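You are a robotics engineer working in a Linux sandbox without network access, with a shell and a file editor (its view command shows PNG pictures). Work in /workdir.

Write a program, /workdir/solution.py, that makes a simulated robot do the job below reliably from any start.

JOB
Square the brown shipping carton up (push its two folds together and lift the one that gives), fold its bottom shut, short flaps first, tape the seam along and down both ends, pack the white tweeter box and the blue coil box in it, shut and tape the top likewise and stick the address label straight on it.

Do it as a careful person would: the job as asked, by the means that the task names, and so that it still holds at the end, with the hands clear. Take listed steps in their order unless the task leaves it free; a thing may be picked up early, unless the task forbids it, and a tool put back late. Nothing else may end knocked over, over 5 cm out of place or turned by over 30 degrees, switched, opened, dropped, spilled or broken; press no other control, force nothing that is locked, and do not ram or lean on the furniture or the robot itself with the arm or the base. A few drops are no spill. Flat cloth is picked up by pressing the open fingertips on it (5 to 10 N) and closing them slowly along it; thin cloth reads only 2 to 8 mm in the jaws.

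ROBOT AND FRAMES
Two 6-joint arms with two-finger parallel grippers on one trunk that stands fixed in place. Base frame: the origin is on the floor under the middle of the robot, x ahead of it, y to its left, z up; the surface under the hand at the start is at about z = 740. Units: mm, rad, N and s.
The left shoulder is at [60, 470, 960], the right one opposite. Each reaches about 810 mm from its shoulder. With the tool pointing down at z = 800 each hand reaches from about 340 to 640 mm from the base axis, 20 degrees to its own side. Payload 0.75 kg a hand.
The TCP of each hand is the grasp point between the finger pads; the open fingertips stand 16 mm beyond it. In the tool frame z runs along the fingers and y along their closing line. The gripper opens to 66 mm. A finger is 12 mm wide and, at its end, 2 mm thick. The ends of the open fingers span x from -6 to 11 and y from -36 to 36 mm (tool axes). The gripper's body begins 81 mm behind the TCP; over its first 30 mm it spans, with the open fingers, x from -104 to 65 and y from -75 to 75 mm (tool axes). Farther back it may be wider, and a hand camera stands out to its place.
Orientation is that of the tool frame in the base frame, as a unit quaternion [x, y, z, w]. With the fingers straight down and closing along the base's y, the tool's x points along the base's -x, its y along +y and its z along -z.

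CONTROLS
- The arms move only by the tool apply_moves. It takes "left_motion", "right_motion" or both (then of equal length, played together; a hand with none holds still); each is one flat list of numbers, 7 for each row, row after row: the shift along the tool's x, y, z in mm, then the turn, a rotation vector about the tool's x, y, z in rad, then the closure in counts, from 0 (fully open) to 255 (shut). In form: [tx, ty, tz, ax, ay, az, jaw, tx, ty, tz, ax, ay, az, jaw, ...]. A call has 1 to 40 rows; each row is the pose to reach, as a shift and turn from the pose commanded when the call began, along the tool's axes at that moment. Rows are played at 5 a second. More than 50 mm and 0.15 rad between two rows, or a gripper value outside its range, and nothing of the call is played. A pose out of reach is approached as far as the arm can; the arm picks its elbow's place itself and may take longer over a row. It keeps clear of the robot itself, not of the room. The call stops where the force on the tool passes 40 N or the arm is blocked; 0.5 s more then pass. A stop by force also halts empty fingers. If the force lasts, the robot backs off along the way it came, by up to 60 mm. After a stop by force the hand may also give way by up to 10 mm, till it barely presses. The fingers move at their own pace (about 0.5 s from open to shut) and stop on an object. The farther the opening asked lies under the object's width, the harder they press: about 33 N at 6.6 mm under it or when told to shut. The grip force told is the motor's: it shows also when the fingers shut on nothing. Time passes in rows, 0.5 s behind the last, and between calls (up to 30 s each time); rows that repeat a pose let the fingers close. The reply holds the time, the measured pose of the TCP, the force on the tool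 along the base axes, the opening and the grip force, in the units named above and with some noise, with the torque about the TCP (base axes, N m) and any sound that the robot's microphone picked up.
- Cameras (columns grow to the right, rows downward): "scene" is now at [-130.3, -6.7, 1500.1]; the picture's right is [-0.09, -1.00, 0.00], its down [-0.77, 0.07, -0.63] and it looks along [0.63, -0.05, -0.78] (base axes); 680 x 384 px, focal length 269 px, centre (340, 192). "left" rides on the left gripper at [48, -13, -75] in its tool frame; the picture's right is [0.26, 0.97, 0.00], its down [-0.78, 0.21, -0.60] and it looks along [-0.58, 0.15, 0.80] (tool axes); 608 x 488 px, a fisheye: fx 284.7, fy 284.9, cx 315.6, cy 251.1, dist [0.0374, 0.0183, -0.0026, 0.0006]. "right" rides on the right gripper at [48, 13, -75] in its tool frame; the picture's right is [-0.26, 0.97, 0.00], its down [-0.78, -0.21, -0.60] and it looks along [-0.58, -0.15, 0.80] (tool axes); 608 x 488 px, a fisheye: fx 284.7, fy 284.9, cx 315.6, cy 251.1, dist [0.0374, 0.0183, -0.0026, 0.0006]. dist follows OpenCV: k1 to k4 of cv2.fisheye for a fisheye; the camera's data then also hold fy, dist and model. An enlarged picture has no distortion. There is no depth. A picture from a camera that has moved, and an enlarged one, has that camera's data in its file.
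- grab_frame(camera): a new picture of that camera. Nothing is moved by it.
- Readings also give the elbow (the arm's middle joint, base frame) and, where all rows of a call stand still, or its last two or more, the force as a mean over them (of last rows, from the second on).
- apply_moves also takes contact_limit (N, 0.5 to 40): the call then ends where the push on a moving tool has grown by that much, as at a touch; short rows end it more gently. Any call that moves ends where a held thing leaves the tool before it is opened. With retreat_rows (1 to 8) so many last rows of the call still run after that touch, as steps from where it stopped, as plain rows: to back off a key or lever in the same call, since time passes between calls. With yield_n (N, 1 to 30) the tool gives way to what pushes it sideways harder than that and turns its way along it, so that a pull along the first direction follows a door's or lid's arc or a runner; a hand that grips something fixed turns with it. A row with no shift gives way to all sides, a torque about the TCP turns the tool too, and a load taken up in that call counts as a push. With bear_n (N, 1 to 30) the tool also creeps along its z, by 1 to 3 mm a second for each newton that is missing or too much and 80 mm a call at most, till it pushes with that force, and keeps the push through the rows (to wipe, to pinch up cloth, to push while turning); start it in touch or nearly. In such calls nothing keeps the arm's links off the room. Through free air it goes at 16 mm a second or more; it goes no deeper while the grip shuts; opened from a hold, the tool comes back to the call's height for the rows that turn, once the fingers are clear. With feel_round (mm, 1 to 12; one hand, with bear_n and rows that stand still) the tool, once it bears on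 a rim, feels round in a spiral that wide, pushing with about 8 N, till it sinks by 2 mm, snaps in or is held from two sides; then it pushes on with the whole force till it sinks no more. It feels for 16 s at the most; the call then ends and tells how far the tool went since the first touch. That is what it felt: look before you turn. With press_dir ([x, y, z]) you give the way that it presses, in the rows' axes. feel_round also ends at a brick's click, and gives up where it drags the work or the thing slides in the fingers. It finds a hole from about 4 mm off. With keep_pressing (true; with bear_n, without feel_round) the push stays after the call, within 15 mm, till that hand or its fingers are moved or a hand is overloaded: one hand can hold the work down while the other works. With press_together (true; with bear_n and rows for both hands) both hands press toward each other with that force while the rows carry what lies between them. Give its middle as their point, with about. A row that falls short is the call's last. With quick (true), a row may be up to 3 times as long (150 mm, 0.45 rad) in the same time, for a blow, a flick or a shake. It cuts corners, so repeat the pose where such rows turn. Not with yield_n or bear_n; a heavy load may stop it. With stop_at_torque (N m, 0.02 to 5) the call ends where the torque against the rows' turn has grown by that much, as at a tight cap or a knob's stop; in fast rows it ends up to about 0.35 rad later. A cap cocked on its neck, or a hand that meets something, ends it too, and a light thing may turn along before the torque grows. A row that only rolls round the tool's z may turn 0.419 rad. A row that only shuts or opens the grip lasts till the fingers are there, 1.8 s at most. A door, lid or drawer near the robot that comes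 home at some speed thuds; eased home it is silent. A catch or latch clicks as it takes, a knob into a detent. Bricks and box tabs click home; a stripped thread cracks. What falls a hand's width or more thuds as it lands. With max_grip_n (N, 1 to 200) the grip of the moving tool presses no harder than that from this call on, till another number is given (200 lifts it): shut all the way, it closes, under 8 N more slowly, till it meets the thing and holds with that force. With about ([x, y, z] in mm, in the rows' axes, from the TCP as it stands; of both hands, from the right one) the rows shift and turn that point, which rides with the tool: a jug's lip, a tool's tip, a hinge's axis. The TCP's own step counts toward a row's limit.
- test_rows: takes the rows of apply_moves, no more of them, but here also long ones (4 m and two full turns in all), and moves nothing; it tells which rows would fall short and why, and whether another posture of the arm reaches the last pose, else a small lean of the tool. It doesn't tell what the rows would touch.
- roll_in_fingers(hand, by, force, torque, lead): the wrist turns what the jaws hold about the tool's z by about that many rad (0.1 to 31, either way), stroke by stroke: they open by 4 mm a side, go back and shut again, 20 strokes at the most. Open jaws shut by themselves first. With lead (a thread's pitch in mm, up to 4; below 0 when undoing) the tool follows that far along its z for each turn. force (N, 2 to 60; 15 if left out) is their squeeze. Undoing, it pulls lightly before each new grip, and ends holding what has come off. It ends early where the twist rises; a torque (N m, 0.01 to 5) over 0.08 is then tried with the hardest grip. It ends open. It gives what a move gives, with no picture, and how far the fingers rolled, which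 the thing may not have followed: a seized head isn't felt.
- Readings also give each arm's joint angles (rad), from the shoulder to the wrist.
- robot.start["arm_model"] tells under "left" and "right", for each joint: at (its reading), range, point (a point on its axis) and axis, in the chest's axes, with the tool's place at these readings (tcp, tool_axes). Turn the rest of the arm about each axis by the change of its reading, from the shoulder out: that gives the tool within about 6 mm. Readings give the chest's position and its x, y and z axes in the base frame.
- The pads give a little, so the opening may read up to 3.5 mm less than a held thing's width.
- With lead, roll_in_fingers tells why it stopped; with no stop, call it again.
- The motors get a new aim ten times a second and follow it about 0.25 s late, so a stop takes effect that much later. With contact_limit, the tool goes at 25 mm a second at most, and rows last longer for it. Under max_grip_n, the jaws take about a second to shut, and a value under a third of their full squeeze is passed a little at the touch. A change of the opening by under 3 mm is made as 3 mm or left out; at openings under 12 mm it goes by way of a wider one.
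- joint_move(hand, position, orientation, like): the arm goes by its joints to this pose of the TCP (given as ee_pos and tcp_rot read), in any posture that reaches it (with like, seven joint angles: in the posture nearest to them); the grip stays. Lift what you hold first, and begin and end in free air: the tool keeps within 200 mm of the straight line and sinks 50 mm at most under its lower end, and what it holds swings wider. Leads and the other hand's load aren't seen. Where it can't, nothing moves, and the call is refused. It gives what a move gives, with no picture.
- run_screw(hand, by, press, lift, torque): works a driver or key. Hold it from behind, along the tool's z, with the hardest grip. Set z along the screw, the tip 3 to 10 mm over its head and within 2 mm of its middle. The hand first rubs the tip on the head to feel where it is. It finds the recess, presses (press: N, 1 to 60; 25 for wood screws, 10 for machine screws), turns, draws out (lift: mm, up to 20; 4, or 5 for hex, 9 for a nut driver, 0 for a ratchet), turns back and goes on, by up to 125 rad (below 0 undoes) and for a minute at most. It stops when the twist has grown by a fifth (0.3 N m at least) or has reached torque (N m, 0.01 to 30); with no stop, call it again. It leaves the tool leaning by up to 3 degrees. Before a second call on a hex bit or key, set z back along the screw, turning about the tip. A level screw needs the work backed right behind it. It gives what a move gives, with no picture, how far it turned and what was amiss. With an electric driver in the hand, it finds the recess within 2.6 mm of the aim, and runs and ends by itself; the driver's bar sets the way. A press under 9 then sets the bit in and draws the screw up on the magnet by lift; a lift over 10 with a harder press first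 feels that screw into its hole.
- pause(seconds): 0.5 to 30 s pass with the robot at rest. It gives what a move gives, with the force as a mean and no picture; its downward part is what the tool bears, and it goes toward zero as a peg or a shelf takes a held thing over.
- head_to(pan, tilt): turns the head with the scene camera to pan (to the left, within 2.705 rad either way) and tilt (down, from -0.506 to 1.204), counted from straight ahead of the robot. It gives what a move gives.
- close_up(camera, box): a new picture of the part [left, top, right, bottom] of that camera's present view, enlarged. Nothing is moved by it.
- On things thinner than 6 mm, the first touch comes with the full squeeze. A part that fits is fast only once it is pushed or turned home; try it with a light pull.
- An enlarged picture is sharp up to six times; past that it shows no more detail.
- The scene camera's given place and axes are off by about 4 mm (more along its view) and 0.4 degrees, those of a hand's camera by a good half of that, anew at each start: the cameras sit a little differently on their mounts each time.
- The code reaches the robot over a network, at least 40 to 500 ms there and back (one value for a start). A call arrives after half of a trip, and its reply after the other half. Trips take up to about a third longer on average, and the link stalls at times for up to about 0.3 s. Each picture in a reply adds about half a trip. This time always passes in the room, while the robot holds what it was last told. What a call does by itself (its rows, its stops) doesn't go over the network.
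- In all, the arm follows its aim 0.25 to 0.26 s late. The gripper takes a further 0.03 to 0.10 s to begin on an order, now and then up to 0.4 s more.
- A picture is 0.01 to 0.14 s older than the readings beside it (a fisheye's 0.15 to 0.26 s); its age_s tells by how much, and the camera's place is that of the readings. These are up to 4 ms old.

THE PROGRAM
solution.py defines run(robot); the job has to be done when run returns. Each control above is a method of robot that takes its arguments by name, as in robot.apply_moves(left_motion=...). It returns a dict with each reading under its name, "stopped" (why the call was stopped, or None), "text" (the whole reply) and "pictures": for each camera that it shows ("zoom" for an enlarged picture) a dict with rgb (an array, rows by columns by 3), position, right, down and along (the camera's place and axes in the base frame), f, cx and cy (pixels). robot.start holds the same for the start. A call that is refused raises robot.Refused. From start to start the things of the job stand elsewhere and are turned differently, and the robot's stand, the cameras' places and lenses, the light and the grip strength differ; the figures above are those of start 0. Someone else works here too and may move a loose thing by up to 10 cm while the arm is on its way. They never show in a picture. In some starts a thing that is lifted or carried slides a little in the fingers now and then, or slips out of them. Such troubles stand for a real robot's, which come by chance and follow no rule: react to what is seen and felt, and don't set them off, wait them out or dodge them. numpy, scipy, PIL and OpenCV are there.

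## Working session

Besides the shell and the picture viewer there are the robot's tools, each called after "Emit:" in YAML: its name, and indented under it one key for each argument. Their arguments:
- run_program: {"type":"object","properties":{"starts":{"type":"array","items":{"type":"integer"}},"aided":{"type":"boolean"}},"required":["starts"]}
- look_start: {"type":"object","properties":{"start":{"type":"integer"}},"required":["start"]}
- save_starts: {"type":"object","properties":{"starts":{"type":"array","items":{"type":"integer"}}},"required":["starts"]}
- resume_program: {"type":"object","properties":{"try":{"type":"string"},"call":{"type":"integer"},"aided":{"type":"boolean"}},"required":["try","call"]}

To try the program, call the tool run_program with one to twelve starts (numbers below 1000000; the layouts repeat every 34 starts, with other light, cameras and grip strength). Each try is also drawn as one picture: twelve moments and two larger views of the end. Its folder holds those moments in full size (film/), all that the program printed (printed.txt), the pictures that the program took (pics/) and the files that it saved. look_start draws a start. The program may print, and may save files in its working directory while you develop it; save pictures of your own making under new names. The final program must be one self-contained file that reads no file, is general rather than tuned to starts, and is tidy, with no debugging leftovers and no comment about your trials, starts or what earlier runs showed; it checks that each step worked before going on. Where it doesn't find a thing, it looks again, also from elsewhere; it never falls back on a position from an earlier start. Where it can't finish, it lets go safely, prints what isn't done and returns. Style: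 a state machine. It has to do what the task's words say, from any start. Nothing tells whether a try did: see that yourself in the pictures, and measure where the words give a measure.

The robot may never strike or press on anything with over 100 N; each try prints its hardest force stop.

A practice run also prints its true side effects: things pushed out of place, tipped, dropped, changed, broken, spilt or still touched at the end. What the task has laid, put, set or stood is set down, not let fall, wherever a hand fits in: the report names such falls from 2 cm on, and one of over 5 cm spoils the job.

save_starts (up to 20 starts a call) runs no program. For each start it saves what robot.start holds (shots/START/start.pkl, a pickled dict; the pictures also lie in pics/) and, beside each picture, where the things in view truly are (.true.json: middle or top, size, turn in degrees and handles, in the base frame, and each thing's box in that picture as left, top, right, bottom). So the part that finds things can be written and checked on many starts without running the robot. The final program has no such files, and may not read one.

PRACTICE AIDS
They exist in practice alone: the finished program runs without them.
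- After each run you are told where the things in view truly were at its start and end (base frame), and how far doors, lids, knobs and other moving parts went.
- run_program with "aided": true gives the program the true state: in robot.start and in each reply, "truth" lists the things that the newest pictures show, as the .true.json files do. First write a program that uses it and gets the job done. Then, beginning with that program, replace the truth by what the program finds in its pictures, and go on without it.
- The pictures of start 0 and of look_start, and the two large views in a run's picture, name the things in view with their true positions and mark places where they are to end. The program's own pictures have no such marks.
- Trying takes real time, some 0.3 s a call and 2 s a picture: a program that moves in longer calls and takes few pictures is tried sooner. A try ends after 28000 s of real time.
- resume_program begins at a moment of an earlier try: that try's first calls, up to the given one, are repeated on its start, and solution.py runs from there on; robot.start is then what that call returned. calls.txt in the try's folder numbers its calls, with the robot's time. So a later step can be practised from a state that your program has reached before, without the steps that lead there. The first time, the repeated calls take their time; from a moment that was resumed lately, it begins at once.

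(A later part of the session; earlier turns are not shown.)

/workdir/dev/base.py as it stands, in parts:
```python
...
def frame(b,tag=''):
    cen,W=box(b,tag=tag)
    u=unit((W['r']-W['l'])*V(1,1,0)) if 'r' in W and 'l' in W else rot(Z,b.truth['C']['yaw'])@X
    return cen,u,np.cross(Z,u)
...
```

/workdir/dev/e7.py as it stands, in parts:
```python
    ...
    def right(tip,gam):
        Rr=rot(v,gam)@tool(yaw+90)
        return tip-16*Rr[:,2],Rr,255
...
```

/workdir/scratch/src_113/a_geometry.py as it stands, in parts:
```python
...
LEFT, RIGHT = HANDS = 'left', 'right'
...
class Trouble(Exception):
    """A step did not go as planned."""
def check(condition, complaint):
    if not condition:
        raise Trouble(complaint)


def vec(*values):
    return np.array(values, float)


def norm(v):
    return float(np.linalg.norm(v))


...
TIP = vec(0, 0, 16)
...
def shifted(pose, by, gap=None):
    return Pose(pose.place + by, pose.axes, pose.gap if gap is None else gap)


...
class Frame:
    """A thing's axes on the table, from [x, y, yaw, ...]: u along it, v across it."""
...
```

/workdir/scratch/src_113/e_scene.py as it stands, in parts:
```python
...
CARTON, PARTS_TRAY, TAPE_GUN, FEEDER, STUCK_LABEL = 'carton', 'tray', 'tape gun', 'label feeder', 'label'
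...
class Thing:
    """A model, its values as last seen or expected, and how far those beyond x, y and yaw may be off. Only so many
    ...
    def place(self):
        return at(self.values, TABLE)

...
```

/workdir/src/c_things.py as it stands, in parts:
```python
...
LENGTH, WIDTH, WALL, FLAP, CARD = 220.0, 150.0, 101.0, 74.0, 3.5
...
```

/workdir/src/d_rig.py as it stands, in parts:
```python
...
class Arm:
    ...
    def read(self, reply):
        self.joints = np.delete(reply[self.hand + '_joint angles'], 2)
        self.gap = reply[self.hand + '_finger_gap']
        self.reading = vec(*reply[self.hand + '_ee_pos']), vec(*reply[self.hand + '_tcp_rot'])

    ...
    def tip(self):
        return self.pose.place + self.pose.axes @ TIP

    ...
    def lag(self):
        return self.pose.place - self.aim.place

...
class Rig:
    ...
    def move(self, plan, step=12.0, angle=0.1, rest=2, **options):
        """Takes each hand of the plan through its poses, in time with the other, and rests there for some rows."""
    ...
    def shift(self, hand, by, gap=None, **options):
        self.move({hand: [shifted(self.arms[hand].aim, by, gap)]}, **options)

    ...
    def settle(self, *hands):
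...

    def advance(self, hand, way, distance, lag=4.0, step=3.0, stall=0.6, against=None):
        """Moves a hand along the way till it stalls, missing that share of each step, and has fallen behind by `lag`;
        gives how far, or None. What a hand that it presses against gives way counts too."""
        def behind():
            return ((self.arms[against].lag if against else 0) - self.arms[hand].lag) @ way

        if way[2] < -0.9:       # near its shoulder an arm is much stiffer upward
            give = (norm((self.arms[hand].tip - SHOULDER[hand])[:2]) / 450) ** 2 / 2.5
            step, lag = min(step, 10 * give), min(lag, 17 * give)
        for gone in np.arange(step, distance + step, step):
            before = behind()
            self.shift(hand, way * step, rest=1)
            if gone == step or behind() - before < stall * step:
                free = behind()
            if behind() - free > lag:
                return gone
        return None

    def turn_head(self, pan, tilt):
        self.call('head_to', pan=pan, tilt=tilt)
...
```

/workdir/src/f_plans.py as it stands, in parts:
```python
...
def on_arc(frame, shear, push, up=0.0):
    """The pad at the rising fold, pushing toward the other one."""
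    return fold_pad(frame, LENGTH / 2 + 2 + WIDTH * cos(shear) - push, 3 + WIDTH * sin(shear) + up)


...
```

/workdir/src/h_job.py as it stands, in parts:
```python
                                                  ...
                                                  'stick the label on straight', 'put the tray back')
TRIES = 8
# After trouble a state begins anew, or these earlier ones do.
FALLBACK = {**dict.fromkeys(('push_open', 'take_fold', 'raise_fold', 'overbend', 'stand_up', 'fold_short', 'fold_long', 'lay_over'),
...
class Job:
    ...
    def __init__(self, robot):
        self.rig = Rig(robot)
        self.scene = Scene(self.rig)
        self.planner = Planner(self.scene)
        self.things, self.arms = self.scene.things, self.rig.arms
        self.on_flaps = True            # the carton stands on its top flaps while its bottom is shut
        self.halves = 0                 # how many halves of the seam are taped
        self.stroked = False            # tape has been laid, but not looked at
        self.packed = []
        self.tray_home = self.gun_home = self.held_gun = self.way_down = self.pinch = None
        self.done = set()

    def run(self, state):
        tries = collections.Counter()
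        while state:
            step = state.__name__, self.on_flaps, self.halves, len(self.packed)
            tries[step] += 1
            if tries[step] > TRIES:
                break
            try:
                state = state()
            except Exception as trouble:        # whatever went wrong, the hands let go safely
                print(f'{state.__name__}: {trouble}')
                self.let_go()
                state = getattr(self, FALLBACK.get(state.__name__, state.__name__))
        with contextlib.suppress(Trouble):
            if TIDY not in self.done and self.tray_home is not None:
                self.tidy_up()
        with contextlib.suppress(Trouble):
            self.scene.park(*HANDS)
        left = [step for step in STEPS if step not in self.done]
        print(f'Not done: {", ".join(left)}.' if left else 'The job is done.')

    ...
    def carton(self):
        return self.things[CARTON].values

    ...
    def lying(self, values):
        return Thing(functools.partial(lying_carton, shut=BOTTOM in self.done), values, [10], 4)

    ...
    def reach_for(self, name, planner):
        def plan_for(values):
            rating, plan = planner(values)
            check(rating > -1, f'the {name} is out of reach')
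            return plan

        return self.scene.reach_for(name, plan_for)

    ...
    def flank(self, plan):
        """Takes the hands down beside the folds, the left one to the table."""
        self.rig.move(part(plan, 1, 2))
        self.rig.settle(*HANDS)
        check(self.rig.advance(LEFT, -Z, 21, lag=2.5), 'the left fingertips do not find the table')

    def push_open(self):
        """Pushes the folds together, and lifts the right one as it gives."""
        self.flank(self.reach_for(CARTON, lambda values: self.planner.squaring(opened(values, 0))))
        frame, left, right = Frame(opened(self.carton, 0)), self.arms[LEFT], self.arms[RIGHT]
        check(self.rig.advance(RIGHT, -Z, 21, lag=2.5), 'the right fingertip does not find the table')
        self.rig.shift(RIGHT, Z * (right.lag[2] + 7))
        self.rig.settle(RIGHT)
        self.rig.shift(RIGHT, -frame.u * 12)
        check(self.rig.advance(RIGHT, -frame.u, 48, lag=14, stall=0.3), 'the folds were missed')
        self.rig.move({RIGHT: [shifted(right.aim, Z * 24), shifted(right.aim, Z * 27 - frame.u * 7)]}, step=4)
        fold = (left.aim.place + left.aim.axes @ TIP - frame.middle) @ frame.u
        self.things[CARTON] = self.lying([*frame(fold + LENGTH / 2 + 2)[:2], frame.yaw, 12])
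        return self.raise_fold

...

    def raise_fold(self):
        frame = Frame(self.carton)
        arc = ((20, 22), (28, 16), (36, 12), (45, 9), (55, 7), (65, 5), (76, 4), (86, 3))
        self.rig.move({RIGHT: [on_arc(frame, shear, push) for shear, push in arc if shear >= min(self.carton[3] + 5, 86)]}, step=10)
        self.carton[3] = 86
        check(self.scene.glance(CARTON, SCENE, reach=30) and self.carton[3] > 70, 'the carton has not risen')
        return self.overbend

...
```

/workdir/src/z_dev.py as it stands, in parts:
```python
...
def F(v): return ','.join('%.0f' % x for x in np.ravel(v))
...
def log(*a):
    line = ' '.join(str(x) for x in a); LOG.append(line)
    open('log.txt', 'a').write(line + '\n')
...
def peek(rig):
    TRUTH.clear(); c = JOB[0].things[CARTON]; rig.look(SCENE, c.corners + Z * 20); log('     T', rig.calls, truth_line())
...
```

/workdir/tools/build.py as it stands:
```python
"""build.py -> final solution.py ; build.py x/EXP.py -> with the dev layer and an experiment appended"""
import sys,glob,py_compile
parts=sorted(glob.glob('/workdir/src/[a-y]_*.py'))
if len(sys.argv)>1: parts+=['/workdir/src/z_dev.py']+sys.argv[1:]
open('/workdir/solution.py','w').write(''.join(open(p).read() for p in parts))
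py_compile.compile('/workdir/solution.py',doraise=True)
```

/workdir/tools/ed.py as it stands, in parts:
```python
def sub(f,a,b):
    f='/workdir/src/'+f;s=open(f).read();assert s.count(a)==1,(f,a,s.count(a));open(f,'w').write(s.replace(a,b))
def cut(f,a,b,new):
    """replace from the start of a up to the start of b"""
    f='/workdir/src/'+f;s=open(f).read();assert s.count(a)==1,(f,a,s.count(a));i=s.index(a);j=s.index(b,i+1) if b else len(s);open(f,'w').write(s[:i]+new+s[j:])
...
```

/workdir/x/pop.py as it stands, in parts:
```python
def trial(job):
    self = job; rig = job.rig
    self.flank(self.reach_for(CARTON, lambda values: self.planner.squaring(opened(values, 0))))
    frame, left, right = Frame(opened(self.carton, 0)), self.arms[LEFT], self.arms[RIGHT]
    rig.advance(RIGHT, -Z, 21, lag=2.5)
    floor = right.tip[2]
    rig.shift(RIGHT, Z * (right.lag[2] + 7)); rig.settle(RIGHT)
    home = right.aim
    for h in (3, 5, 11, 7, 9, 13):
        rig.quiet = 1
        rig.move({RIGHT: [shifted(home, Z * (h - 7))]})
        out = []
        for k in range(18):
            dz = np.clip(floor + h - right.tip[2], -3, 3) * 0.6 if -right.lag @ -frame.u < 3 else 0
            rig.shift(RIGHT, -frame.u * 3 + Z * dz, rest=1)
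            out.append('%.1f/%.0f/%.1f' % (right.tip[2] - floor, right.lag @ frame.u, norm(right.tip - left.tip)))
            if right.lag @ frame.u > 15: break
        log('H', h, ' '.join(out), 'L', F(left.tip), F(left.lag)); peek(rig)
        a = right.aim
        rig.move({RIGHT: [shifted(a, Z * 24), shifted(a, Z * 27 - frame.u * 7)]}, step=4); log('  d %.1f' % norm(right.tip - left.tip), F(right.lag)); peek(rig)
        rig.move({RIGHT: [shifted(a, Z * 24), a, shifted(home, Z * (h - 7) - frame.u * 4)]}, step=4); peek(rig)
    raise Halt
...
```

```bash
cd /workdir; cat runs/120_start73/log.txt | cut -c1-260
```

```text
  see 126 carton 474,-275,-62 0.97/114 bw=178 lw=2 C 439,-207,742 y-61 t0 I 400,-228,818
  m 127 l 375,-90,830 lag -0,-0,0 g0 F10,-16,-6
  m 128 r 552,-421,840 lag 1,-2,2 g66 F-19,-1,1
  see 131 carton 476,-277,-62 0.88/262 bw=178 lw=2 C 439,-207,742 y-61 t0 I 400,-228,818
  m 132 l 384,-105,749 lag -1,1,-0 g0 F-10,16,7 r 552,-420,758 lag -1,2,1 g66 F-1,-1,4
  m 133 l 386,-109,750 lag 0,-2,1 g0 F-8,13,4 r 552,-419,756 lag -1,2,-1 g66 F-20,-1,3
  m 134 l 385,-106,748 lag -1,-0,-1 g0 F8,-13,-9 r 553,-419,756 lag -0,2,-1 g66 F-20,-0,3
  m 135 r 552,-419,756 lag -1,2,-1 g66 F-19,0,3
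  adv 140 15.0 l 386,-107,741 lag 1,-1,7 F-12,19,11
  adv 144 12.0 r 557,-421,750 lag 4,0,5 F-5,-1,9
  m 145 r 554,-421,752 lag 1,1,-4 g66 F8,0,-8
  m 146 r 553,-421,760 lag -0,1,3 g66 F21,0,-8
  m 147 r 551,-420,755 lag -1,1,-1 g66 F-15,0,4
  m 148 r 552,-421,755 lag -1,0,-2 g66 F-10,-0,3
H 3 2.7/3/353.9 2.9/0/347.9 3.4/1/346.2 3.1/2/343.5 3.3/2/341.1 3.5/3/338.8 3.6/5/338.1 3.8/8/337.8 4.5/11/338.0 5.5/14/336.9 5.6/17/337.2 L 388,-110,742 2,-3,8
     T 161 bw=178 lw=2 C 436,-203,743 y-62 t0 I 397,-224,819
  d 337.7 7,-21,6
     T 163 bw=178 lw=2 C 436,-203,751 y-62 t5 I 393,-218,828
     T 165 bw=178 lw=2 C 436,-204,742 y-62 t0 I 397,-225,818
H 5 4.0/2/351.9 7.3/2/349.4 6.3/2/346.4 4.3/1/342.6 5.1/2/340.1 4.3/3/338.3 4.9/6/338.3 5.5/9/338.5 6.2/12/338.1 7.4/15/338.5 8.0/17/337.8 L 388,-109,741 2,-3,7
     T 178 bw=178 lw=2 C 436,-204,743 y-62 t1 I 396,-224,820
  d 338.3 7,-21,5
     T 180 bw=178 lw=2 C 435,-204,752 y-62 t5 I 393,-218,828
     T 182 bw=178 lw=2 C 436,-204,742 y-62 t0 I 397,-225,818
H 11 15.1/2/352.1 11.9/1/348.1 11.2/1/345.1 10.4/1/342.3 11.6/1/339.1 11.8/3/338.3 11.5/6/338.2 12.5/2/331.5 12.2/3/329.1 10.5/2/324.9 10.7/2/322.4 11.0/2/319.5 10.7/2/316.5 10.9/2/313.7 10.2/2/310.0 11.2/1/306.1 10.6/2/304.7 10.9/2/300.9 L 388,-110,741 2,-4,7
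     T 202 bw=178 lw=2 C 436,-204,743 y-62 t1 I 397,-226,820
  d 297.1 -0,-2,2
     T 204 bw=178 lw=2 C 436,-204,743 y-62 t1 I 397,-226,820
     T 206 bw=178 lw=2 C 436,-204,742 y-62 t0 I 397,-225,818
H 7 5.7/1/351.3 8.9/-0/347.0 8.6/0/344.3 7.2/1/341.7 7.4/1/339.1 7.1/4/338.9 8.2/7/339.1 8.4/10/338.5 8.1/12/337.5 8.6/15/337.7 9.3/17/337.6 L 388,-110,741 2,-4,7
     T 219 bw=178 lw=2 C 435,-204,742 y-62 t0 I 396,-225,819
  d 339.0 7,-22,6
     T 221 bw=174 lw=6 C 435,-204,748 y-62 t3 I 394,-221,825
     T 223 bw=178 lw=2 C 436,-205,742 y-62 t0 I 396,-226,818
H 9 8.7/1/350.4 10.9/2/348.6 9.7/1/344.8 8.8/1/341.4 9.1/1/338.7 9.2/4/338.3 9.9/6/338.3 10.0/9/338.2 11.1/13/338.5 11.2/15/337.7 12.8/18/338.1 L 388,-110,742 2,-4,8
     T 236 bw=178 lw=2 C 435,-205,743 y-62 t1 I 395,-225,820
  d 338.1 6,-21,7
     T 238 bw=170 lw=10 C 435,-205,746 y-62 t2 I 394,-223,822
     T 240 bw=178 lw=2 C 435,-205,742 y-62 t0 I 396,-226,818
H 13 13.9/2/351.5 12.9/1/348.1 13.5/1/345.2 12.7/1/342.2 12.8/1/339.0 13.2/2/336.6 13.4/2/333.7 12.2/2/330.4 12.3/2/327.9 13.4/1/324.0 13.6/1/320.9 12.9/0/317.3 13.0/1/315.4 13.3/1/311.7 13.0/1/309.2 12.7/1/306.2 13.0/1/302.6 13.7/2/301.0 L 388,-110,742 2,-4,8
     T 260 bw=178 lw=2 C 435,-205,742 y-62 t0 I 396,-226,818
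  d 296.3 -1,-2,2
     T 262 bw=178 lw=2 C 435,-205,742 y-62 t0 I 396,-226,818
     T 264 bw=178 lw=2 C 436,-206,742 y-62 t0 I 396,-227,818
```

```bash
cd /workdir; python3 - <<'E'
s=open('x/pop.py').read()
s=s.replace("(3, 5, 11, 7, 9, 13)","(4, 6, 10, 8)")
s=s.replace("        rig.move({RIGHT: [shifted(a, Z * 24), a,","        rig.move({RIGHT: [shifted(a, Z * 27 - frame.u * 14)]}, step=4); log('  d %.1f' % norm(right.tip - left.tip), F(right.lag), F(rig.last['right_ft_force'])); peek(rig)\n        rig.move({RIGHT: [shifted(a, Z * 24), a,")
open('x/pop.py','w').write(s)
E
python3 tools/build.py x/pop.py
```

```text
(no output)
```

Emit:
resume_program:
  try: "112_start43"
  call: 118
  aided: true

```text
start 43: the program ran to its end; ended at 344 s after 97 calls; force stops 0; side effects: ship tray was pushed out of place; ship carton is still touched; picture: runs/121_start43/film.png
truly, at the start (base frame, mm): brown shipping carton middle [461.0, -216.0, 742.0], turned -87.0 degrees; white tweeter box middle [335.0, 0.0, 769.0], turned 68.0 degrees; brown shipping carton inside top [416.0, -219.0, 818.0], turned -87.0 degrees; blue coil box middle [365.0, 84.0, 765.0], turned 72.0 degrees; address label middle [515.0, 49.0, 815.0], turned -105.0 degrees; orange parts tray middle [350.0, 42.0, 746.0], turned 70.0 degrees; brown shipping carton back wall middle [469.0, -366.0, 751.0], turned to 178.0 degrees (shut 90.0, open 0.0); brown shipping carton back bottom flap middle [380.0, -371.0, 751.0], turned to 0.0 degrees (shut 90.0, open 0.0); brown shipping carton front bottom flap middle [372.0, -221.0, 742.0], turned to 0.0 degrees (shut 90.0, open 0.0); brown shipping carton left wall middle [459.0, -181.0, 748.0], turned to 2.0 degrees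 (shut 90.0, open 0.0); brown shipping carton back top flap middle [558.0, -361.0, 751.0], turned to 0.0 degrees (shut 90.0, open 0.0); brown shipping carton left bottom flap middle [374.0, -186.0, 748.0], turned to 0.0 degrees (shut 90.0, open 0.0); label feeder middle [540.0, 43.0, 777.0], turned -105.0 degrees; brown shipping carton front top flap middle [549.0, -211.0, 742.0], turned to 0.0 degrees (shut 90.0, open 0.0); brown shipping carton left top flap middle [543.0, -177.0, 748.0], turned to 0.0 degrees (shut 90.0, open 0.0); carton leaflet middle [739.0, -275.0, 873.0], turned -92.0 degrees
truly, at the end (base frame, mm): brown shipping carton middle [365.0, -221.0, 742.0], turned -80.0 degrees; white tweeter box middle [333.0, 63.0, 769.0], turned 68.0 degrees; brown shipping carton inside top [321.0, -229.0, 818.0], turned -80.0 degrees; blue coil box middle [364.0, 148.0, 765.0], turned 72.0 degrees; address label middle [515.0, 49.0, 815.0], turned -105.0 degrees; brown shipping carton left wall middle [359.0, -187.0, 748.0], turned to 2.0 degrees (shut 90.0, open 0.0); brown shipping carton back wall middle [391.0, -369.0, 751.0], turned to 178.0 degrees (shut 90.0, open 0.0); brown shipping carton left top flap middle [443.0, -172.0, 748.0], turned to 0.0 degrees (shut 90.0, open 0.0); brown shipping carton left bottom flap middle [275.0, -201.0, 748.0], turned to 0.4 degrees (shut 90.0, open 0.0); brown shipping carton back top flap middle [478.0, -354.0, 751.0], turned to 0.0 degrees (shut 90.0, open 0.0); brown shipping carton back bottom flap middle [303.0, -384.0, 751.0], turned to 0.5 degrees (shut 90.0, open 0.0); brown shipping carton front top flap middle [453.0, -206.0, 742.0], turned to 0.0 degrees (shut 90.0, open 0.0); brown shipping carton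 front bottom flap middle [278.0, -237.0, 742.0], turned to 0.0 degrees (shut 90.0, open 0.0); red tape gun middle [417.0, -622.0, 769.0], turned 10.0 degrees; orange parts tray middle [348.0, 106.0, 746.0], turned 70.0 degrees; label feeder middle [540.0, 43.0, 777.0], turned -105.0 degrees
truly, parts that move: brown shipping carton back wall turns from 90 (shut) to 0 (open) degrees: 178 at the start, 165.5 to 178 on the way, 178 at the end; brown shipping carton back bottom flap turns from 90 (shut) to 0 (open) degrees: 0 at the start, 0 to 0.6 on the way, 0.5 at the end; brown shipping carton front bottom flap turns from 90 (shut) to 0 (open) degrees: 0 at the start, 0 to 0 on the way, 0 at the end; brown shipping carton left wall turns from 90 (shut) to 0 (open) degrees: 2 at the start, 2 to 14.5 on the way, 2 at the end; brown shipping carton back top flap turns from 90 (shut) to 0 (open) degrees: 0 at the start, 0 to 0 on the way, 0 at the end; brown shipping carton left bottom flap turns from 90 (shut) to 0 (open) degrees: 0 at the start, 0 to 0.5 on the way, 0.4 at the end; brown shipping carton front top flap turns from 90 (shut) to 0 (open) degrees: 0 at the start, 0 to 0 on the way, 0 at the end; brown shipping carton left top flap turns from 90 (shut) to 0 (open) degrees: 0 at the start, 0 to 0 on the way, 0 at the end
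112_start43/m118 miss 0.6
calls 215
```

Emit:
resume_program:
  try: "112_start64"
  call: 136
  aided: true

```text
start 64: the program ran to its end; ended at 401 s after 94 calls; force stops 0; side effects: ship tray was pushed out of place; ship carton is still touched; picture: runs/122_start64/film.png
truly, at the start (base frame, mm): brown shipping carton middle [412.0, -318.0, 742.0], turned -91.0 degrees; white tweeter box middle [298.0, -47.0, 769.0], turned -25.0 degrees; brown shipping carton inside top [368.0, -317.0, 818.0], turned -91.0 degrees; blue coil box middle [380.0, -82.0, 765.0], turned -21.0 degrees; address label middle [517.0, -3.0, 815.0], turned -99.0 degrees; orange parts tray middle [339.0, -65.0, 746.0], turned -23.0 degrees; label feeder middle [543.0, -8.0, 777.0], turned -99.0 degrees; brown shipping carton back bottom flap middle [320.0, -466.0, 751.0], turned to 0.0 degrees (shut 90.0, open 0.0); brown shipping carton back wall middle [409.0, -468.0, 751.0], turned to 178.0 degrees (shut 90.0, open 0.0); brown shipping carton front bottom flap middle [324.0, -316.0, 742.0], turned to 0.0 degrees (shut 90.0, open 0.0); brown shipping carton left bottom flap middle [328.0, -281.0, 748.0], turned to 0.0 degrees (shut 90.0, open 0.0); brown shipping carton left wall middle [413.0, -283.0, 748.0], turned to 2.0 degrees (shut 90.0, open 0.0); brown shipping carton back top flap middle [498.0, -470.0, 751.0], turned to 0.0 degrees (shut 90.0, open 0.0); brown shipping carton front top flap middle [501.0, -320.0, 742.0], turned to 0.0 degrees (shut 90.0, open 0.0); brown shipping carton left top flap middle [498.0, -285.0, 748.0], turned to 0.0 degrees (shut 90.0, open 0.0); red tape gun middle [479.0, -676.0, 769.0], turned 3.0 degrees
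truly, at the end (base frame, mm): brown shipping carton middle [372.0, -261.0, 742.0], turned -79.0 degrees; white tweeter box middle [296.0, 114.0, 769.0], turned -25.0 degrees; brown shipping carton inside top [328.0, -270.0, 818.0], turned -79.0 degrees; blue coil box middle [379.0, 80.0, 765.0], turned -21.0 degrees; address label middle [517.0, -3.0, 815.0], turned -99.0 degrees; brown shipping carton left wall middle [366.0, -227.0, 748.0], turned to 2.0 degrees (shut 90.0, open 0.0); brown shipping carton back wall middle [400.0, -409.0, 751.0], turned to 178.0 degrees (shut 90.0, open 0.0); brown shipping carton left bottom flap middle [282.0, -243.0, 748.0], turned to 0.4 degrees (shut 90.0, open 0.0); brown shipping carton left top flap middle [449.0, -211.0, 748.0], turned to -0.0 degrees (shut 90.0, open 0.0); brown shipping carton back top flap middle [487.0, -392.0, 751.0], turned to -0.0 degrees (shut 90.0, open 0.0); brown shipping carton back bottom flap middle [313.0, -425.0, 751.0], turned to 0.5 degrees (shut 90.0, open 0.0); brown shipping carton front bottom flap middle [285.0, -278.0, 742.0], turned to 0.0 degrees (shut 90.0, open 0.0); brown shipping carton front top flap middle [459.0, -245.0, 742.0], turned to 0.0 degrees (shut 90.0, open 0.0); red tape gun middle [479.0, -676.0, 769.0], turned 3.0 degrees; orange parts tray middle [338.0, 97.0, 746.0], turned -23.0 degrees; label feeder middle [543.0, -8.0, 777.0], turned -99.0 degrees
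truly, parts that move: brown shipping carton back bottom flap turns from 90 (shut) to 0 (open) degrees: 0 at the start, 0 to 0.5 on the way, 0.5 at the end; brown shipping carton back wall turns from 90 (shut) to 0 (open) degrees: 178 at the start, 164.8 to 178 on the way, 178 at the end; brown shipping carton front bottom flap turns from 90 (shut) to 0 (open) degrees: 0 at the start, 0 to 0 on the way, 0 at the end; brown shipping carton left bottom flap turns from 90 (shut) to 0 (open) degrees: 0 at the start, 0 to 0.4 on the way, 0.4 at the end; brown shipping carton left wall turns from 90 (shut) to 0 (open) degrees: 2 at the start, 2 to 15.2 on the way, 2 at the end; brown shipping carton back top flap turns from 90 (shut) to 0 (open) degrees: 0 at the start, 0 to 0 on the way, -0 at the end; brown shipping carton front top flap turns from 90 (shut) to 0 (open) degrees: 0 at the start, 0 to 0 on the way, 0 at the end; brown shipping carton left top flap turns from 90 (shut) to 0 (open) degrees: 0 at the start, 0 to 0 on the way, -0 at the end
112_start64/m136 miss 0.4
calls 230
```

```bash
cd /workdir; for r in runs/121_* runs/122_*; do echo $r; sed -n '/adv/,$p' $r/log.txt | cut -c1-230; done
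```

```text
runs/121_start43
  adv 131 9.0 l 349,-115,744 lag 2,-1,4 F-7,18,13
  adv 138 18.23841203764719 r 422,-464,744 lag 4,-0,6 F-9,0,16
  m 139 r 424,-465,756 lag 5,-1,5 g66 F9,-1,-9
  m 140 r 417,-464,751 lag -1,0,-0 g66 F3,-1,5
H 4 3.4/-1/350.5 5.2/-0/348.4 5.4/-0/345.3 4.6/-0/342.7 4.5/3/343.0 5.4/6/342.7 5.4/8/342.2 5.3/10/342.0 5.3/12/341.8 5.5/15/342.1 L 354,-113,744 7,1,4
     T 152 bw=178 lw=2 C 373,-220,742 y-79 t0 I 329,-228,819
  d 342.3 5,-19,4
     T 154 bw=178 lw=2 C 371,-220,751 y-80 t5 I 326,-221,827
  d 342.2 8,-24,3 13,-24,-3
     T 156 bw=178 lw=2 C 372,-218,751 y-79 t5 I 327,-220,827
     T 158 bw=178 lw=2 C 370,-220,742 y-80 t0 I 326,-228,819
H 6 7.1/1/355.5 6.4/1/352.5 6.6/-0/348.4 5.9/-0/345.6 6.7/0/343.2 7.0/3/343.1 6.3/5/342.3 7.5/9/342.4 7.4/11/342.1 8.1/14/342.1 8.3/17/341.9 L 358,-112,744 11,3,4
     T 171 bw=177 lw=3 C 370,-220,742 y-80 t0 I 326,-228,819
  d 340.3 5,-20,4
     T 173 bw=167 lw=13 C 370,-220,742 y-80 t0 I 326,-228,818
  d 340.8 8,-26,6 12,-26,-2
     T 175 bw=166 lw=14 C 370,-219,742 y-80 t0 I 326,-227,818
     T 177 bw=178 lw=2 C 368,-221,742 y-80 t0 I 324,-228,818
H 10 12.8/1/356.0 12.2/-0/351.1 10.4/0/348.6 9.9/1/345.9 9.4/0/342.8 10.8/3/342.4 10.7/6/342.5 11.3/9/342.2 11.0/12/342.4 11.7/14/341.9 12.6/17/342.0 L 357,-112,744 9,2,4
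     T 190 bw=177 lw=3 C 369,-220,742 y-80 t0 I 324,-228,819
  d 340.5 4,-20,5
     T 192 bw=166 lw=14 C 368,-220,742 y-80 t0 I 324,-228,818
  d 339.7 7,-25,6 8,-26,-2
     T 194 bw=166 lw=14 C 368,-220,742 y-80 t0 I 324,-228,818
     T 196 bw=178 lw=2 C 367,-221,742 y-80 t0 I 323,-229,818
H 8 8.5/1/355.2 7.1/-0/351.2 6.5/-1/347.2 7.8/-0/345.4 8.6/0/342.8 8.1/3/342.8 8.6/6/342.4 9.7/8/342.1 9.9/12/342.7 10.2/14/342.0 10.8/17/341.7 L 357,-112,744 9,2,4
     T 209 bw=177 lw=3 C 368,-221,742 y-80 t0 I 324,-229,818
  d 339.8 5,-19,5
     T 211 bw=166 lw=14 C 367,-221,742 y-80 t0 I 323,-228,818
  d 340.2 7,-26,6 10,-25,-2
     T 213 bw=166 lw=14 C 367,-220,742 y-80 t0 I 323,-228,818
     T 215 bw=178 lw=2 C 365,-221,742 y-80 t0 I 321,-229,818
runs/122_start64
  adv 149 15.0 l 342,-150,741 lag 0,-4,7 F-9,16,12
  adv 154 13.022159756283397 r 422,-493,746 lag -1,1,2 F-4,0,10
  m 155 r 418,-493,747 lag -5,1,-6 g66 F4,-1,-9
  m 156 r 424,-495,753 lag 1,-1,1 g66 F-2,0,-9
  m 157 r 425,-495,755 lag 2,-0,2 g66 F9,-1,-8
  m 158 r 424,-494,754 lag 1,0,1 g66 F3,-2,3
H 4 3.4/-0/349.1 3.3/1/346.8 3.7/2/344.8 3.6/1/341.1 4.0/4/340.8 5.6/7/340.8 5.6/9/340.1 6.4/12/340.0 6.9/15/339.6 8.0/18/339.8 L 344,-152,742 3,-5,8
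     T 170 bw=178 lw=2 C 372,-262,743 y-79 t1 I 329,-269,820
  d 340.6 8,-21,3
     T 172 bw=178 lw=2 C 372,-261,751 y-79 t5 I 327,-263,828
  d 340.5 10,-27,4 16,-28,-3
     T 174 bw=178 lw=2 C 373,-260,752 y-79 t5 I 328,-262,828
     T 176 bw=178 lw=2 C 373,-261,742 y-79 t0 I 329,-270,819
H 6 5.8/1/350.4 5.5/1/347.2 6.4/1/344.0 6.8/1/341.1 6.7/4/341.3 6.2/6/340.4 7.0/9/340.2 7.2/12/339.9 7.6/15/340.2 7.5/18/340.1 L 346,-151,742 4,-4,8
     T 188 bw=178 lw=2 C 373,-261,742 y-79 t0 I 329,-270,819
  d 340.9 8,-22,3
     T 190 bw=178 lw=2 C 373,-260,751 y-79 t5 I 328,-263,827
  d 338.5 9,-25,5 15,-25,-1
     T 192 bw=165 lw=15 C 373,-260,742 y-79 t0 I 330,-269,819
     T 194 bw=178 lw=2 C 372,-261,742 y-79 t0 I 328,-270,818
H 10 9.2/-0/349.0 10.4/0/346.7 10.2/1/344.2 10.2/1/341.4 10.6/3/340.8 10.8/7/341.3 11.7/9/340.7 11.4/11/340.0 11.9/14/340.1 13.2/17/340.1 L 347,-150,742 5,-4,8
     T 206 bw=177 lw=3 C 373,-261,742 y-79 t0 I 329,-270,818
  d 338.5 7,-19,3
     T 208 bw=166 lw=14 C 373,-261,742 y-79 t0 I 329,-269,818
  d 338.1 10,-24,5 15,-23,-2
     T 210 bw=165 lw=15 C 373,-261,742 y-79 t0 I 329,-269,818
     T 212 bw=178 lw=2 C 372,-261,742 y-79 t0 I 329,-270,818
H 8 7.4/0/349.5 7.5/2/348.2 8.1/1/343.9 8.9/1/341.5 8.9/4/341.4 9.0/6/340.7 8.8/9/341.1 9.2/12/340.9 8.5/15/340.8 9.7/17/340.2 L 347,-150,742 5,-4,8
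     T 224 bw=177 lw=3 C 373,-261,742 y-79 t0 I 329,-270,818
  d 338.2 7,-19,4
     T 226 bw=166 lw=14 C 373,-261,742 y-79 t0 I 329,-269,818
  d 337.4 8,-25,5 15,-24,-0
     T 228 bw=165 lw=15 C 373,-261,742 y-79 t0 I 329,-269,818
     T 230 bw=178 lw=2 C 372,-261,742 y-79 t0 I 328,-270,818
```

```bash
cd /workdir/tools; python3 - <<'E'
from ed import *
cut(J, '''        self.rig.shift(RIGHT, Z * (right.lag[2] + 7))''', '''    def raise_fold''', '''        level = right.tip[2] + CREASE_HEIGHTS[self.attempt % len(CREASE_HEIGHTS)]
        self.rig.shift(RIGHT, Z * (level - right.aim.place[2] - (right.aim.axes @ TIP)[2]))
        self.rig.settle(RIGHT)
        check(self.rig.advance(RIGHT, -frame.u, 60, lag=14, stall=0.3, level=level), 'the folds were missed')
        fold = (left.aim.place + left.aim.axes @ TIP - frame.middle) @ frame.u
        self.things[CARTON] = self.lying([*frame(fold + LENGTH / 2 + 2)[:2], frame.yaw, 28])
        span, lift = norm(right.tip - left.tip), [shifted(right.aim, Z * up - frame.u * push) for up, push in ((0, 0), (24, 0), (27, 7))]
        self.rig.move({RIGHT: lift[1:]}, step=4)
        self.rig.move({RIGHT: [on_arc(Frame(self.carton), shear, push) for shear, push in FOLD_ARC[:2]]}, step=10)
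        if norm(right.tip - left.tip) > span - 3:
            self.rig.move({RIGHT: [*lift[1::-1], shifted(lift[0], frame.u * 25)]}, step=8)
            raise Trouble('the fold does not give')
        return self.raise_fold

    def take_fold(self):
        """Takes up the carton again where it has sprung back, part of the way or all of it."""
        if self.carton[3] < 12:
            self.things[CARTON] = Thing(flat_carton, vec(*Frame(self.carton)(WIDTH / 2)[:2], self.carton[2]))
            return self.lay_out
        self.flank(self.reach_for(CARTON, self.planner.squaring))
        self.rig.move({RIGHT: [on_arc(Frame(self.carton), self.carton[3], push, -5) for push in (-8, 12)]}, step=4)
        return self.raise_fold

''')
sub(J, '''        arc = ((20, 22), (28, 16), (36, 12), (45, 9), (55, 7), (65, 5), (76, 4), (86, 3))
''', '')
sub(J, 'for shear, push in arc if', 'for shear, push in FOLD_ARC if')
sub(J, '''TRIES = 8
''', '''CREASE_HEIGHTS = 9, 7.5, 10.5       # a fold gives only if it is pushed at the crease between its two layers
FOLD_ARC = (20, 22), (28, 16), (36, 12), (45, 9), (55, 7), (65, 5), (76, 4), (86, 3)      # its angle, and the push in mm
TRIES = 8
''')
sub(J, '''            tries[step] += 1
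            if tries[step] > TRIES:
''', '''            self.attempt = tries[step]
            tries[step] += 1
            if self.attempt == TRIES:
''')
sub(J, '''        self.packed = []
''', '''        self.attempt = 0                # how often the present state has been tried before
        self.packed = []
''')
sub(D, 'stall=0.6, against=None):', 'stall=0.6, against=None, level=None):')
sub(D, '''gives how far, or None. What a hand that it presses against gives way counts too."""''', '''gives how far, or None. What a hand that it presses against gives way counts too. Till they touch, the
        fingertips are kept at the `level`."""''')
sub(D, '''        for gone in np.arange(step, distance + step, step):
            before = behind()
            self.shift(hand, way * step, rest=1)
''', '''        free = behind()
        for gone in np.arange(step, distance + step, step):
            before = behind()
            rise = 0.6 * np.clip(level - self.arms[hand].tip[2], -3, 3) if level and before - free < 1 else 0
            self.shift(hand, way * step + Z * rise, rest=1)
''')
E
cat ed.py; cd ..; sed -n '/STATE tidy_up/,$p' runs/119_start86/log.txt | head -60 | cut -c1-150; cat runs/119_start86/printed.txt | tail -12
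```

```text
def sub(f,a,b):
    f='/workdir/src/'+f;s=open(f).read();assert s.count(a)==1,(f,a,s.count(a));open(f,'w').write(s.replace(a,b))
def cut(f,a,b,new):
    """replace from the start of a up to the start of b"""
    f='/workdir/src/'+f;s=open(f).read();assert s.count(a)==1,(f,a,s.count(a));i=s.index(a);j=s.index(b,i+1) if b else len(s);open(f,'w').write(s[:i]+new+s[j:])
A,B,C,D,E,P,G,J='a_geometry.py b_vision.py c_things.py d_rig.py e_scene.py f_plans.py g_planner.py h_job.py'.split()
STATE tidy_up2 893 t=0
  see 894 tray 317,83,89 0.76/57 
  m 895 l 318,171,830 lag -0,-3,-0 g17 F1,-2,6
  see 897 tray 318,83,89 0.87/117 
  m 898 l 320,169,765 lag 1,-4,0 g17 F3,-2,6
  m 899 l 319,172,764 lag 0,-1,-1 g17 F7,-6,-5
  m 900 l 319,173,763 lag -0,-1,-2 g17 F11,-8,-6
  m 901 l 318,175,764 lag -1,1,-1 g17 F6,-6,-9
  m 902 l 317,174,752 lag -2,1,-0 g17 F1,0,6
  adv 913 None l 317,172,732 lag -2,-1,2 F-10,8,9
  m 914 l 318,172,733 lag 2,-0,1 g28 F-4,7,-0
  m 915 l 315,184,789 lag -2,2,-1 g29 F7,-7,-9
STATE tidy_up2 915 t=2062
  see 916 tray 317,87,89 0.82/56 
  m 917 l 318,179,828 lag -1,1,-2 g17 F-2,2,-8
  see 919 tray 318,86,89 0.83/111 
  m 920 l 320,174,766 lag 1,-3,1 g17 F4,-2,6
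  m 921 l 320,175,765 lag 1,-2,0 g17 F8,-6,-4
  m 922 l 319,176,764 lag -1,-1,-1 g17 F8,-6,-6
  m 923 l 316,176,751 lag -3,-1,-1 g17 F-2,1,6
  adv 934 None l 318,174,731 lag -2,-3,1 F-4,4,8
  m 935 l 318,174,730 lag 0,0,-1 g28 F-9,14,7
  m 936 l 317,184,787 lag -1,-1,-2 g29 F9,-9,-8
STATE tidy_up2 936 t=2088
  see 937 tray 317,89,88 0.80/55 
  m 938 l 320,180,829 lag 1,-0,-1 g17 F3,-1,-7
  see 940 tray 317,89,88 0.83/110 
  m 941 l 320,177,767 lag 1,-3,2 g17 F3,-3,5
  m 942 l 321,177,766 lag 1,-3,1 g17 F4,-2,5
  m 943 l 320,180,764 lag -0,0,-1 g17 F9,-6,-6
  m 944 l 319,180,750 lag -1,-0,-2 g17 F-0,1,5
  adv 955 None l 318,179,731 lag -2,-1,1 F-8,7,8
  m 956 l 318,179,731 lag 0,-0,0 g29 F-6,8,-0
  m 957 l 316,190,786 lag -2,1,-3 g29 F8,-9,-8
STATE tidy_up2 957 t=2114
  see 958 tray 318,90,88 0.78/53 
  m 959 l 321,180,828 lag 0,-0,-2 g17 F-1,1,-9
  see 961 tray 317,89,88 0.84/114 
  m 962 l 321,176,765 lag 1,-4,-0 g17 F3,-2,5
  m 963 l 319,178,764 lag -1,-2,-1 g17 F8,-8,-7
  m 964 l 319,181,764 lag -1,0,-1 g17 F10,-8,-8
  m 965 l 318,180,753 lag -1,-0,1 g17 F0,0,5
  adv 976 None l 317,180,732 lag -2,-0,2 F-7,7,9
  m 977 l 317,179,732 lag 0,-1,0 g28 F-0,2,-1
  m 978 l 318,190,790 lag -1,-1,-0 g29 F8,-8,-8
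survey 0 | make_room 61 | lay_out 87 | push_open 126 | raise_fold 157 | overbend 159 | stand_up 170 | fold_short 198 | fold_long 211 | hold_flaps 229 | take_gun 278 | tape 291 | check_tape 313 | hold_flaps 316 | take_gun 377 | tape 390 | check_tape 412 | lay_over 415 | stand_up2 441 | pack2 468 | pack: the tray's rim was missed
pack2 489 | pack2 532 | fold_short2 550 | fold_long2 608 | hold_flaps2 629 | take_gun2 654 | tape2 667 | check_tape2 689 | hold_flaps2 692 | take_gun2 785 | tape2 798 | check_tape2 820 | take_label2 823 | lay_label2 838 | press_label2 861 | tidy_up2 893 | tidy_up: the fingertips do not find the table
tidy_up2 915 | tidy_up: the fingertips do not find the table
tidy_up2 936 | tidy_up: the fingertips do not find the table
tidy_up2 957 | tidy_up: the fingertips do not find the table
calls 978
```

```bash
cd /workdir; cat src/e_scene.py
```

```text
# ---------------------------------------------------------------- the scene

CARTON, PARTS_TRAY, TAPE_GUN, FEEDER, STUCK_LABEL = 'carton', 'tray', 'tape gun', 'label feeder', 'label'
WORKPLACE = vec(440, -280, TABLE)
TABLE_TOP = Solid(WORKPLACE - Z * 50, np.eye(3), block(1000, 1400, 100), None)
ROBOT_BODY = Solid(PLATFORM - vec(300, 0, 30), np.eye(3), block(600, 1200, 60), None)
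PARK = {LEFT: Pose(vec(240, 230, 1040), tool(-50), OPEN), RIGHT: Pose(vec(300, -740, 1060), tool(0), OPEN)}
OVERHEAD = {LEFT: Pose(vec(310, -40, 1020), tool(-60, 50, 180), OPEN), RIGHT: Pose(vec(380, -400, 1060), tool(20, 45, 180), OPEN)}
# Place, azimuth, tilt and roll of varied postures in which the hand cameras see the table.
POSTURES = {LEFT: [(250, 70, 940, -80, 40, 0), (360, 40, 950, -120, 40, 0), (290, 60, 920, -40, 40, 180),
                   (340, -30, 920, 10, 20, 180), (310, -30, 920, 0, 40, 0), (270, -120, 930, -90, 50, 180),
                   (420, -140, 920, -80, 50, 180)],
            RIGHT: [(270, -600, 920, 120, 30, 0), (270, -590, 900, 40, 50, 0), (350, -580, 930, 40, 40, 180),
                    (400, -180, 950, 70, 50, 180), (340, -20, 950, -10, 0, 0), (370, -70, 920, -10, 50, 180),
                    (290, -180, 920, -20, 50, 180)]}


class Thing:
    """A model, its values as last seen or expected, and how far those beyond x, y and yaw may be off. Only so many
    values are kept from a look; the others stay as expected."""

    def __init__(self, model, values, spread=(), kept=3):
        self.model, self.values, self.spread, self.kept = model, vec(*values), vec(12, 12, 6, *spread), kept

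    def update(self, seen):
        self.values = np.r_[seen[:self.kept], self.values[self.kept:]]

    @property
    def solids(self):
        return self.model(self.values)

    @property
    def corners(self):
        return np.vstack([corners(solid) for solid in self.solids])

    @property
    def place(self):
        return at(self.values, TABLE)

    @property
    def yaw(self):
        return self.values[2]


def taped(picture, line, across):
    """Whether tape covers both sides of a line on the carton: it is of a warmer colour than the card beside it."""
    def warmth(aside):
        return sample(picture, 'warm', project(picture, np.array(line) + across * aside))

    return all((warmth(side * 10) - np.minimum(warmth(-50), warmth(50)) > 0.22).mean() > 0.8 for side in (-1, 1))


def gripper(pose):
    """The gripper as solids."""
    parts = [((-6, 0, -130), block(68, 152, 116)), ((-78, 0, -112), block(76, 44, 46))]
    for side, pad in ((-1, -pose.gap / 2), (1, pose.gap / 2)):
        parts += [((0, pad + side * 8, -14), block(24, 16, 56)), ((0, pad + side * 17, -56), block(56, 26, 32))]
    return [Solid(pose.place + pose.axes @ vec(*offset), pose.axes, shape, None) for offset, shape in parts]


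def raised(hand, pose, z, inward):
    """The pose lifted till its lowest point is at z, and drawn in: by so much, or as far as the arm's reach asks."""
    lift = max(z - hull(pose)[:, 2].min(), 0)
    w = wrist(hand, pose) + Z * lift
    if lift:
        inward = max(inward, norm(w[:2]) - np.sqrt(582 ** 2 - w[2] ** 2))
    return shifted(pose, Z * lift - unit(at(w, 0)) * inward)


def route(hand, start, goal, obstacles):
    """Poses from start to goal: up as far as needed, across by the joints, and down."""
    best = (-np.inf, None)
    ends = [(pose.place, clearance(hull(pose), obstacles)) for pose in (start, goal)]
    for (out, back), z in itertools.product(((0, 0), (70, 0), (0, 70)), (0, 830, 870, 910, 950, 990, 1030, 1070)):
        a, b = raised(hand, start, z, out), raised(hand, goal._replace(gap=start.gap), z, back)
        qa, qb = inverse(hand, a), inverse(hand, b)
        n = int(np.abs((qb - qa) * vec(2.5, 2.5, 2, 1, 1, 1)).max() / 0.11) + 1
        path = [between(start, a, k / 4) for k in range(1, 4) if norm(a.place - start.place) > 1]
        path += [forward(hand, qa + (qb - qa) * k / n)._replace(gap=start.gap) for k in range(n + 1)]
        path += [between(b, goal, k / 4) for k in range(1, 5)]
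        spare = min(min(clearance(hull(pose), obstacles) - min(28, *(c + 0.2 * norm(pose.place - p) for p, c in ends)),
                        room(hand, pose) * 5) for pose in path)
        best = max(best, (spare, path), key=lambda rated: rated[0])
        if spare > -3:
            break
    check(best[0] > -14, f'there is no free way for the {hand} hand')
    return best[1]


class Scene:
    """The things on the table, the looks that find them, and the hands' ways between them."""

    def __init__(self, rig):
        self.rig, self.things = rig, {}
        self.front, self.left, self.back = 220.0, 180.0, 590.0
        self.free_hands = HANDS

    def solids(self, *but):
        return [solid for name, thing in self.things.items() if name not in but for solid in thing.solids]

    def obstacles(self, *but):
        """The things, and what stands behind the work."""
        return self.solids(*but) + [Solid(vec(self.back + 100, -340, 880), np.eye(3), block(200, 460, 280), None)]

    def travel(self, hand, goal, **options):
        """Takes a hand through free air to the goal; after a stop it goes on slowly."""
        arm, other = self.rig.arms[hand], self.rig.arms[HANDS[hand == LEFT]]
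        for step in (40, 15, 15):
            arm.trim[:] = 0
            path = route(hand, arm.aim, goal, [TABLE_TOP, *self.obstacles(), *gripper(other.aim)])
            with contextlib.suppress(Stopped):
                self.rig.move({hand: path}, step, 0.13, **options)
                if norm(arm.lag) < 15:
                    arm.play += arm.shortfall()[0] * [[0.08], [0.2]]
                    return
                self.rig.take_over(hand)
        raise Trouble(f'the {hand} hand is held up on its way')

    def park(self, *hands):
        for hand in hands:
            arm = self.rig.arms[hand]
            if norm(arm.aim.place - PARK[hand].place) > 1:
                self.travel(hand, PARK[hand]._replace(gap=arm.aim.gap))

    def table_edge(self):
        """The strip where the table's front edge shows; it may be as brown as the card."""
        return Solid(vec(self.front - 21, WORKPLACE[1], TABLE - 1), np.eye(3), block(48, 1400, 1), 'card')

    def in_front(self, thing):
        """What may hide the thing, or be taken for it."""
        return ([ROBOT_BODY, self.table_edge()] + [solid for other in self.things.values() if other is not thing for solid in other.solids]
                + [solid for arm in self.rig.arms.values() for solid in gripper(arm.pose._replace(gap=arm.gap))])

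    def match(self, thing, pictures, reach, turns):
        """The thing's best fit: at its last place, or where its colours show near there."""
        others, guesses = self.in_front(thing), [thing.values]
        if reach:
            guesses.append(search(pictures[0], thing.model, thing.values, reach, turns, others))
        fits = [fit(lambda values: (thing.model(values), pictures), guess, thing.spread, others) for guess in guesses]
        return max(fits, key=lambda found: found.count * found.share)

    def glance(self, name, *cameras, reach=110):
        """Looks at a thing with the hands where they are; tells whether it was seen."""
        thing = self.things[name]
        found = self.match(thing, [self.rig.look(camera, thing.corners) for camera in cameras], reach, range(-30, 31, 6))
        if found.sure:
            thing.update(found.values)
        return found.sure

    def locate(self, name):
        """Finds a thing with empty hands: where it was, else with the hands out of the way, else anywhere."""
        if not self.glance(name, SCENE):
            self.park(*self.free_hands)
            self.seek(name, self.things[name], 88)
        return self.things[name]

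    def tell(self, name, things, reach, turns):
        """Which of these is the way that a thing rests, near its last place; gives its number."""
        picture, self.things[name] = self.rig.look(SCENE), things[0]
        others, ratings = self.in_front(things[0]), []
        for thing in things:
            self.things[name] = thing
            thing.values = search(picture, thing.model, thing.values, reach, range(-turns, turns + 1, 8), others)
            found = self.match(thing, [self.rig.look(SCENE, thing.corners)], 30, range(-8, 9, 4))
            thing.update(found.values)
            ratings.append(found.share ** 2 * found.count * found.sure)
        self.things[name] = things[np.argmax(ratings)]
        check(max(ratings), f'the {name} cannot be found')
        return np.argmax(ratings)

    def measure(self, hand, held, solids_at):
        """Where a held thing is from the pose that the hand aims at, as the scene camera and the right one see it."""
        aim, errors = self.rig.arms[hand].aim, self.rig.arms[RIGHT].errors

        def moved(values):
            return Pose(values[:3] + matrix(values[3:6]) @ held.place, matrix(values[3:6]) @ held.axes)

        def solids(values):
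            return solids_at(aim.place + aim.axes @ moved(values).place, aim.axes @ moved(values).axes)

        def model(values):
            return solids(values), [far, corrected(near, errors + np.pad(values[6:], (0, 7)))]

        far, near = self.rig.look(SCENE, skeleton(solids(np.zeros(6)))), self.rig.look(RIGHT)
        fits = (fit(model, np.eye(11)[4] * pivot, [8, 8, 8, 0.12, 0.12, 0.004] + [0.006] * 5, self.in_front(None), (40, 25, 14, 8, 5, 4))
                for pivot in (0, 0.2, -0.2, 0.4))
        found = best(fits, lambda found: found.share, 0.5)[1]
        check(found.share > 0.3 and found.count >= 20, f'the {hand} hand has lost what it held')
        return moved(found.values)

    def reach_for(self, name, planner):
        """Takes the hands to the start of the plan for a thing, and follows the thing if it is moved meanwhile."""
        thing = self.locate(name)
        for _ in range(4):
            plan, before = planner(thing.values), thing.values
            for hand, poses in plan.items():
                self.travel(hand, poses[0], rest=4)
            if not (self.glance(name, SCENE, *plan) or self.glance(name, SCENE)):
                self.park(*self.free_hands)
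                self.locate(name)
            elif apart(thing.values, before) < 12:
                return offset(plan, dict.fromkeys(plan, at(thing.values - before, 0)))
        raise Trouble(f'the {name} does not stay in its place')

    def seek(self, name, thing, turns=180):
        """Looks for a thing all over the table: with the scene camera, then from above with the hand cameras."""
        self.things[name], last = thing, thing.values
        for camera in (SCENE, *self.free_hands):
            if camera != SCENE:
                self.travel(camera, OVERHEAD[camera])
            picture = self.rig.look(camera)
            if camera != SCENE:
                self.park(camera)
            for middle, reach in ((last, 160), (WORKPLACE, 480)):
                thing.values = search(picture, thing.model, [*middle[:2], *last[2:]], reach, range(-turns, turns, 8),
                                      self.in_front(thing))
                if self.glance(name, SCENE, reach=25):
                    return
                thing.values = last
        raise Trouble(f'the {name} cannot be found')

    def survey(self):
        """Finds the job's things and the table's edges."""
        self.seek('blue', Thing(functools.partial(box, 'blue'), (WORKPLACE[0] - 80, 0, 0)))
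        self.seek('white', Thing(functools.partial(box, 'white'), self.things['blue'].values))
        self.seek(PARTS_TRAY, Thing(tray, (self.things['blue'].values + self.things['white'].values) / 2))
        self.seek(CARTON, Thing(flat_carton, (*WORKPLACE[:2], 0)))
        self.face_carton()
        self.seek(TAPE_GUN, Thing(resting_gun, self.things[CARTON].place * vec(1, 1, 0) - Y * 320))
        self.seek(FEEDER, Thing(feeder, self.things[PARTS_TRAY].place * vec(1, 1, 0) + X * 150), 80)
        self.find_edges()

    def face_carton(self):
        """The flat carton's outline is the same either way round; the slots between its flaps tell the way."""
        carton = self.things[CARTON]
        picture = self.rig.look(SCENE, carton.corners)
        grid = np.stack(np.meshgrid(np.arange(-60.0, 61), np.r_[-115:-65:4, 65:115:4], [12.0], indexing='ij'), -1)
        pixels = project(picture, carton.place + grid.reshape(-1, 3) @ turn(Z, carton.yaw).T)
        light = sample(picture, 'light', pixels).reshape(grid.shape[:2]).mean(1)
        if light[85:106].min() - light[70:].mean() < light[15:36].min() - light[:51].mean():
            carton.values[2] += 180
        carton.values[2] = wrap(carton.yaw + 90) - 90

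    def find_edges(self):
        """How far the table's top shows toward the robot and to the left, and how far the things reach back."""
        half, cell = 130, 5
        plain = from_above(self.rig.look(SCENE), 'white', WORKPLACE, half, cell) > 0.5
        x, y = (WORKPLACE[:2] + np.arange(-half, half + 1)[:, None] * cell).T
        self.front = x[(x < 400) & (plain[:, (-760 < y) & (y < 60)].mean(1) < 0.15)].max(initial=200) + cell
        self.left = y[(y > 40) & (plain[(self.front < x) & (x < 620)].mean(0) < 0.15)].min(initial=200) - cell
        self.back = max(self.back, self.things[CARTON].corners[:, 0].max())

    def calibrate(self):
        """Fits the things' places, the joints' offsets and the cameras' mounts to pictures from many postures."""
        things, pictures = list(self.things.values()), []
        for hand in HANDS:
            for posture in POSTURES[hand]:
                self.travel(hand, Pose(vec(*posture[:3]), tool(*posture[3:]), OPEN), rest=6)
                pictures.append(self.rig.look(hand))
            self.park(hand)
        pictures += [self.rig.look(SCENE, self.things[name].corners) for name in (CARTON, PARTS_TRAY, TAPE_GUN, FEEDER)]

        postures = sum(picture['camera'] in HANDS for picture in pictures)
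        parts = np.cumsum([36, 3 * len(things)])

        def model(values):
            errors, places, play = np.split(values, parts)
            errors = dict(zip((*HANDS, SCENE), errors.reshape(3, 12)))
            play = np.pad(play.reshape(-1, 5), ((0, len(pictures) - postures), (0, 7)))
            return ([solid for thing, own in zip(things, places.reshape(-1, 3)) for solid in thing.model(own)],
                    [corrected(picture, errors[picture['camera']] + own) for picture, own in zip(pictures, play)])

        arm = np.r_[np.radians([0.7, 0.7, 0.7, 2, 1.5, 2.5]), [2.5] * 3, [0.0045] * 3]
        head = np.r_[[1e-6] * 6, [4] * 3, [0.005] * 3]
        found = fit(model, np.r_[np.zeros(36), np.ravel([thing.values for thing in things]), np.zeros(5 * postures)],
                    np.r_[arm, arm, head, [12, 12, 3] * len(things), [0.002] * 5 * postures], (), (30, 20, 12, 8, 5, 4))
        check(found.share > 0.6, 'the pictures do not agree')
        for hand, errors in zip(HANDS, found.values[:24].reshape(2, 12)):
            self.rig.arms[hand].recalibrate(errors)
        self.rig.head_errors = found.values[24:36]
        for thing, values in zip(things, found.values[36:parts[1]].reshape(-1, 3)):
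            thing.values = values
```

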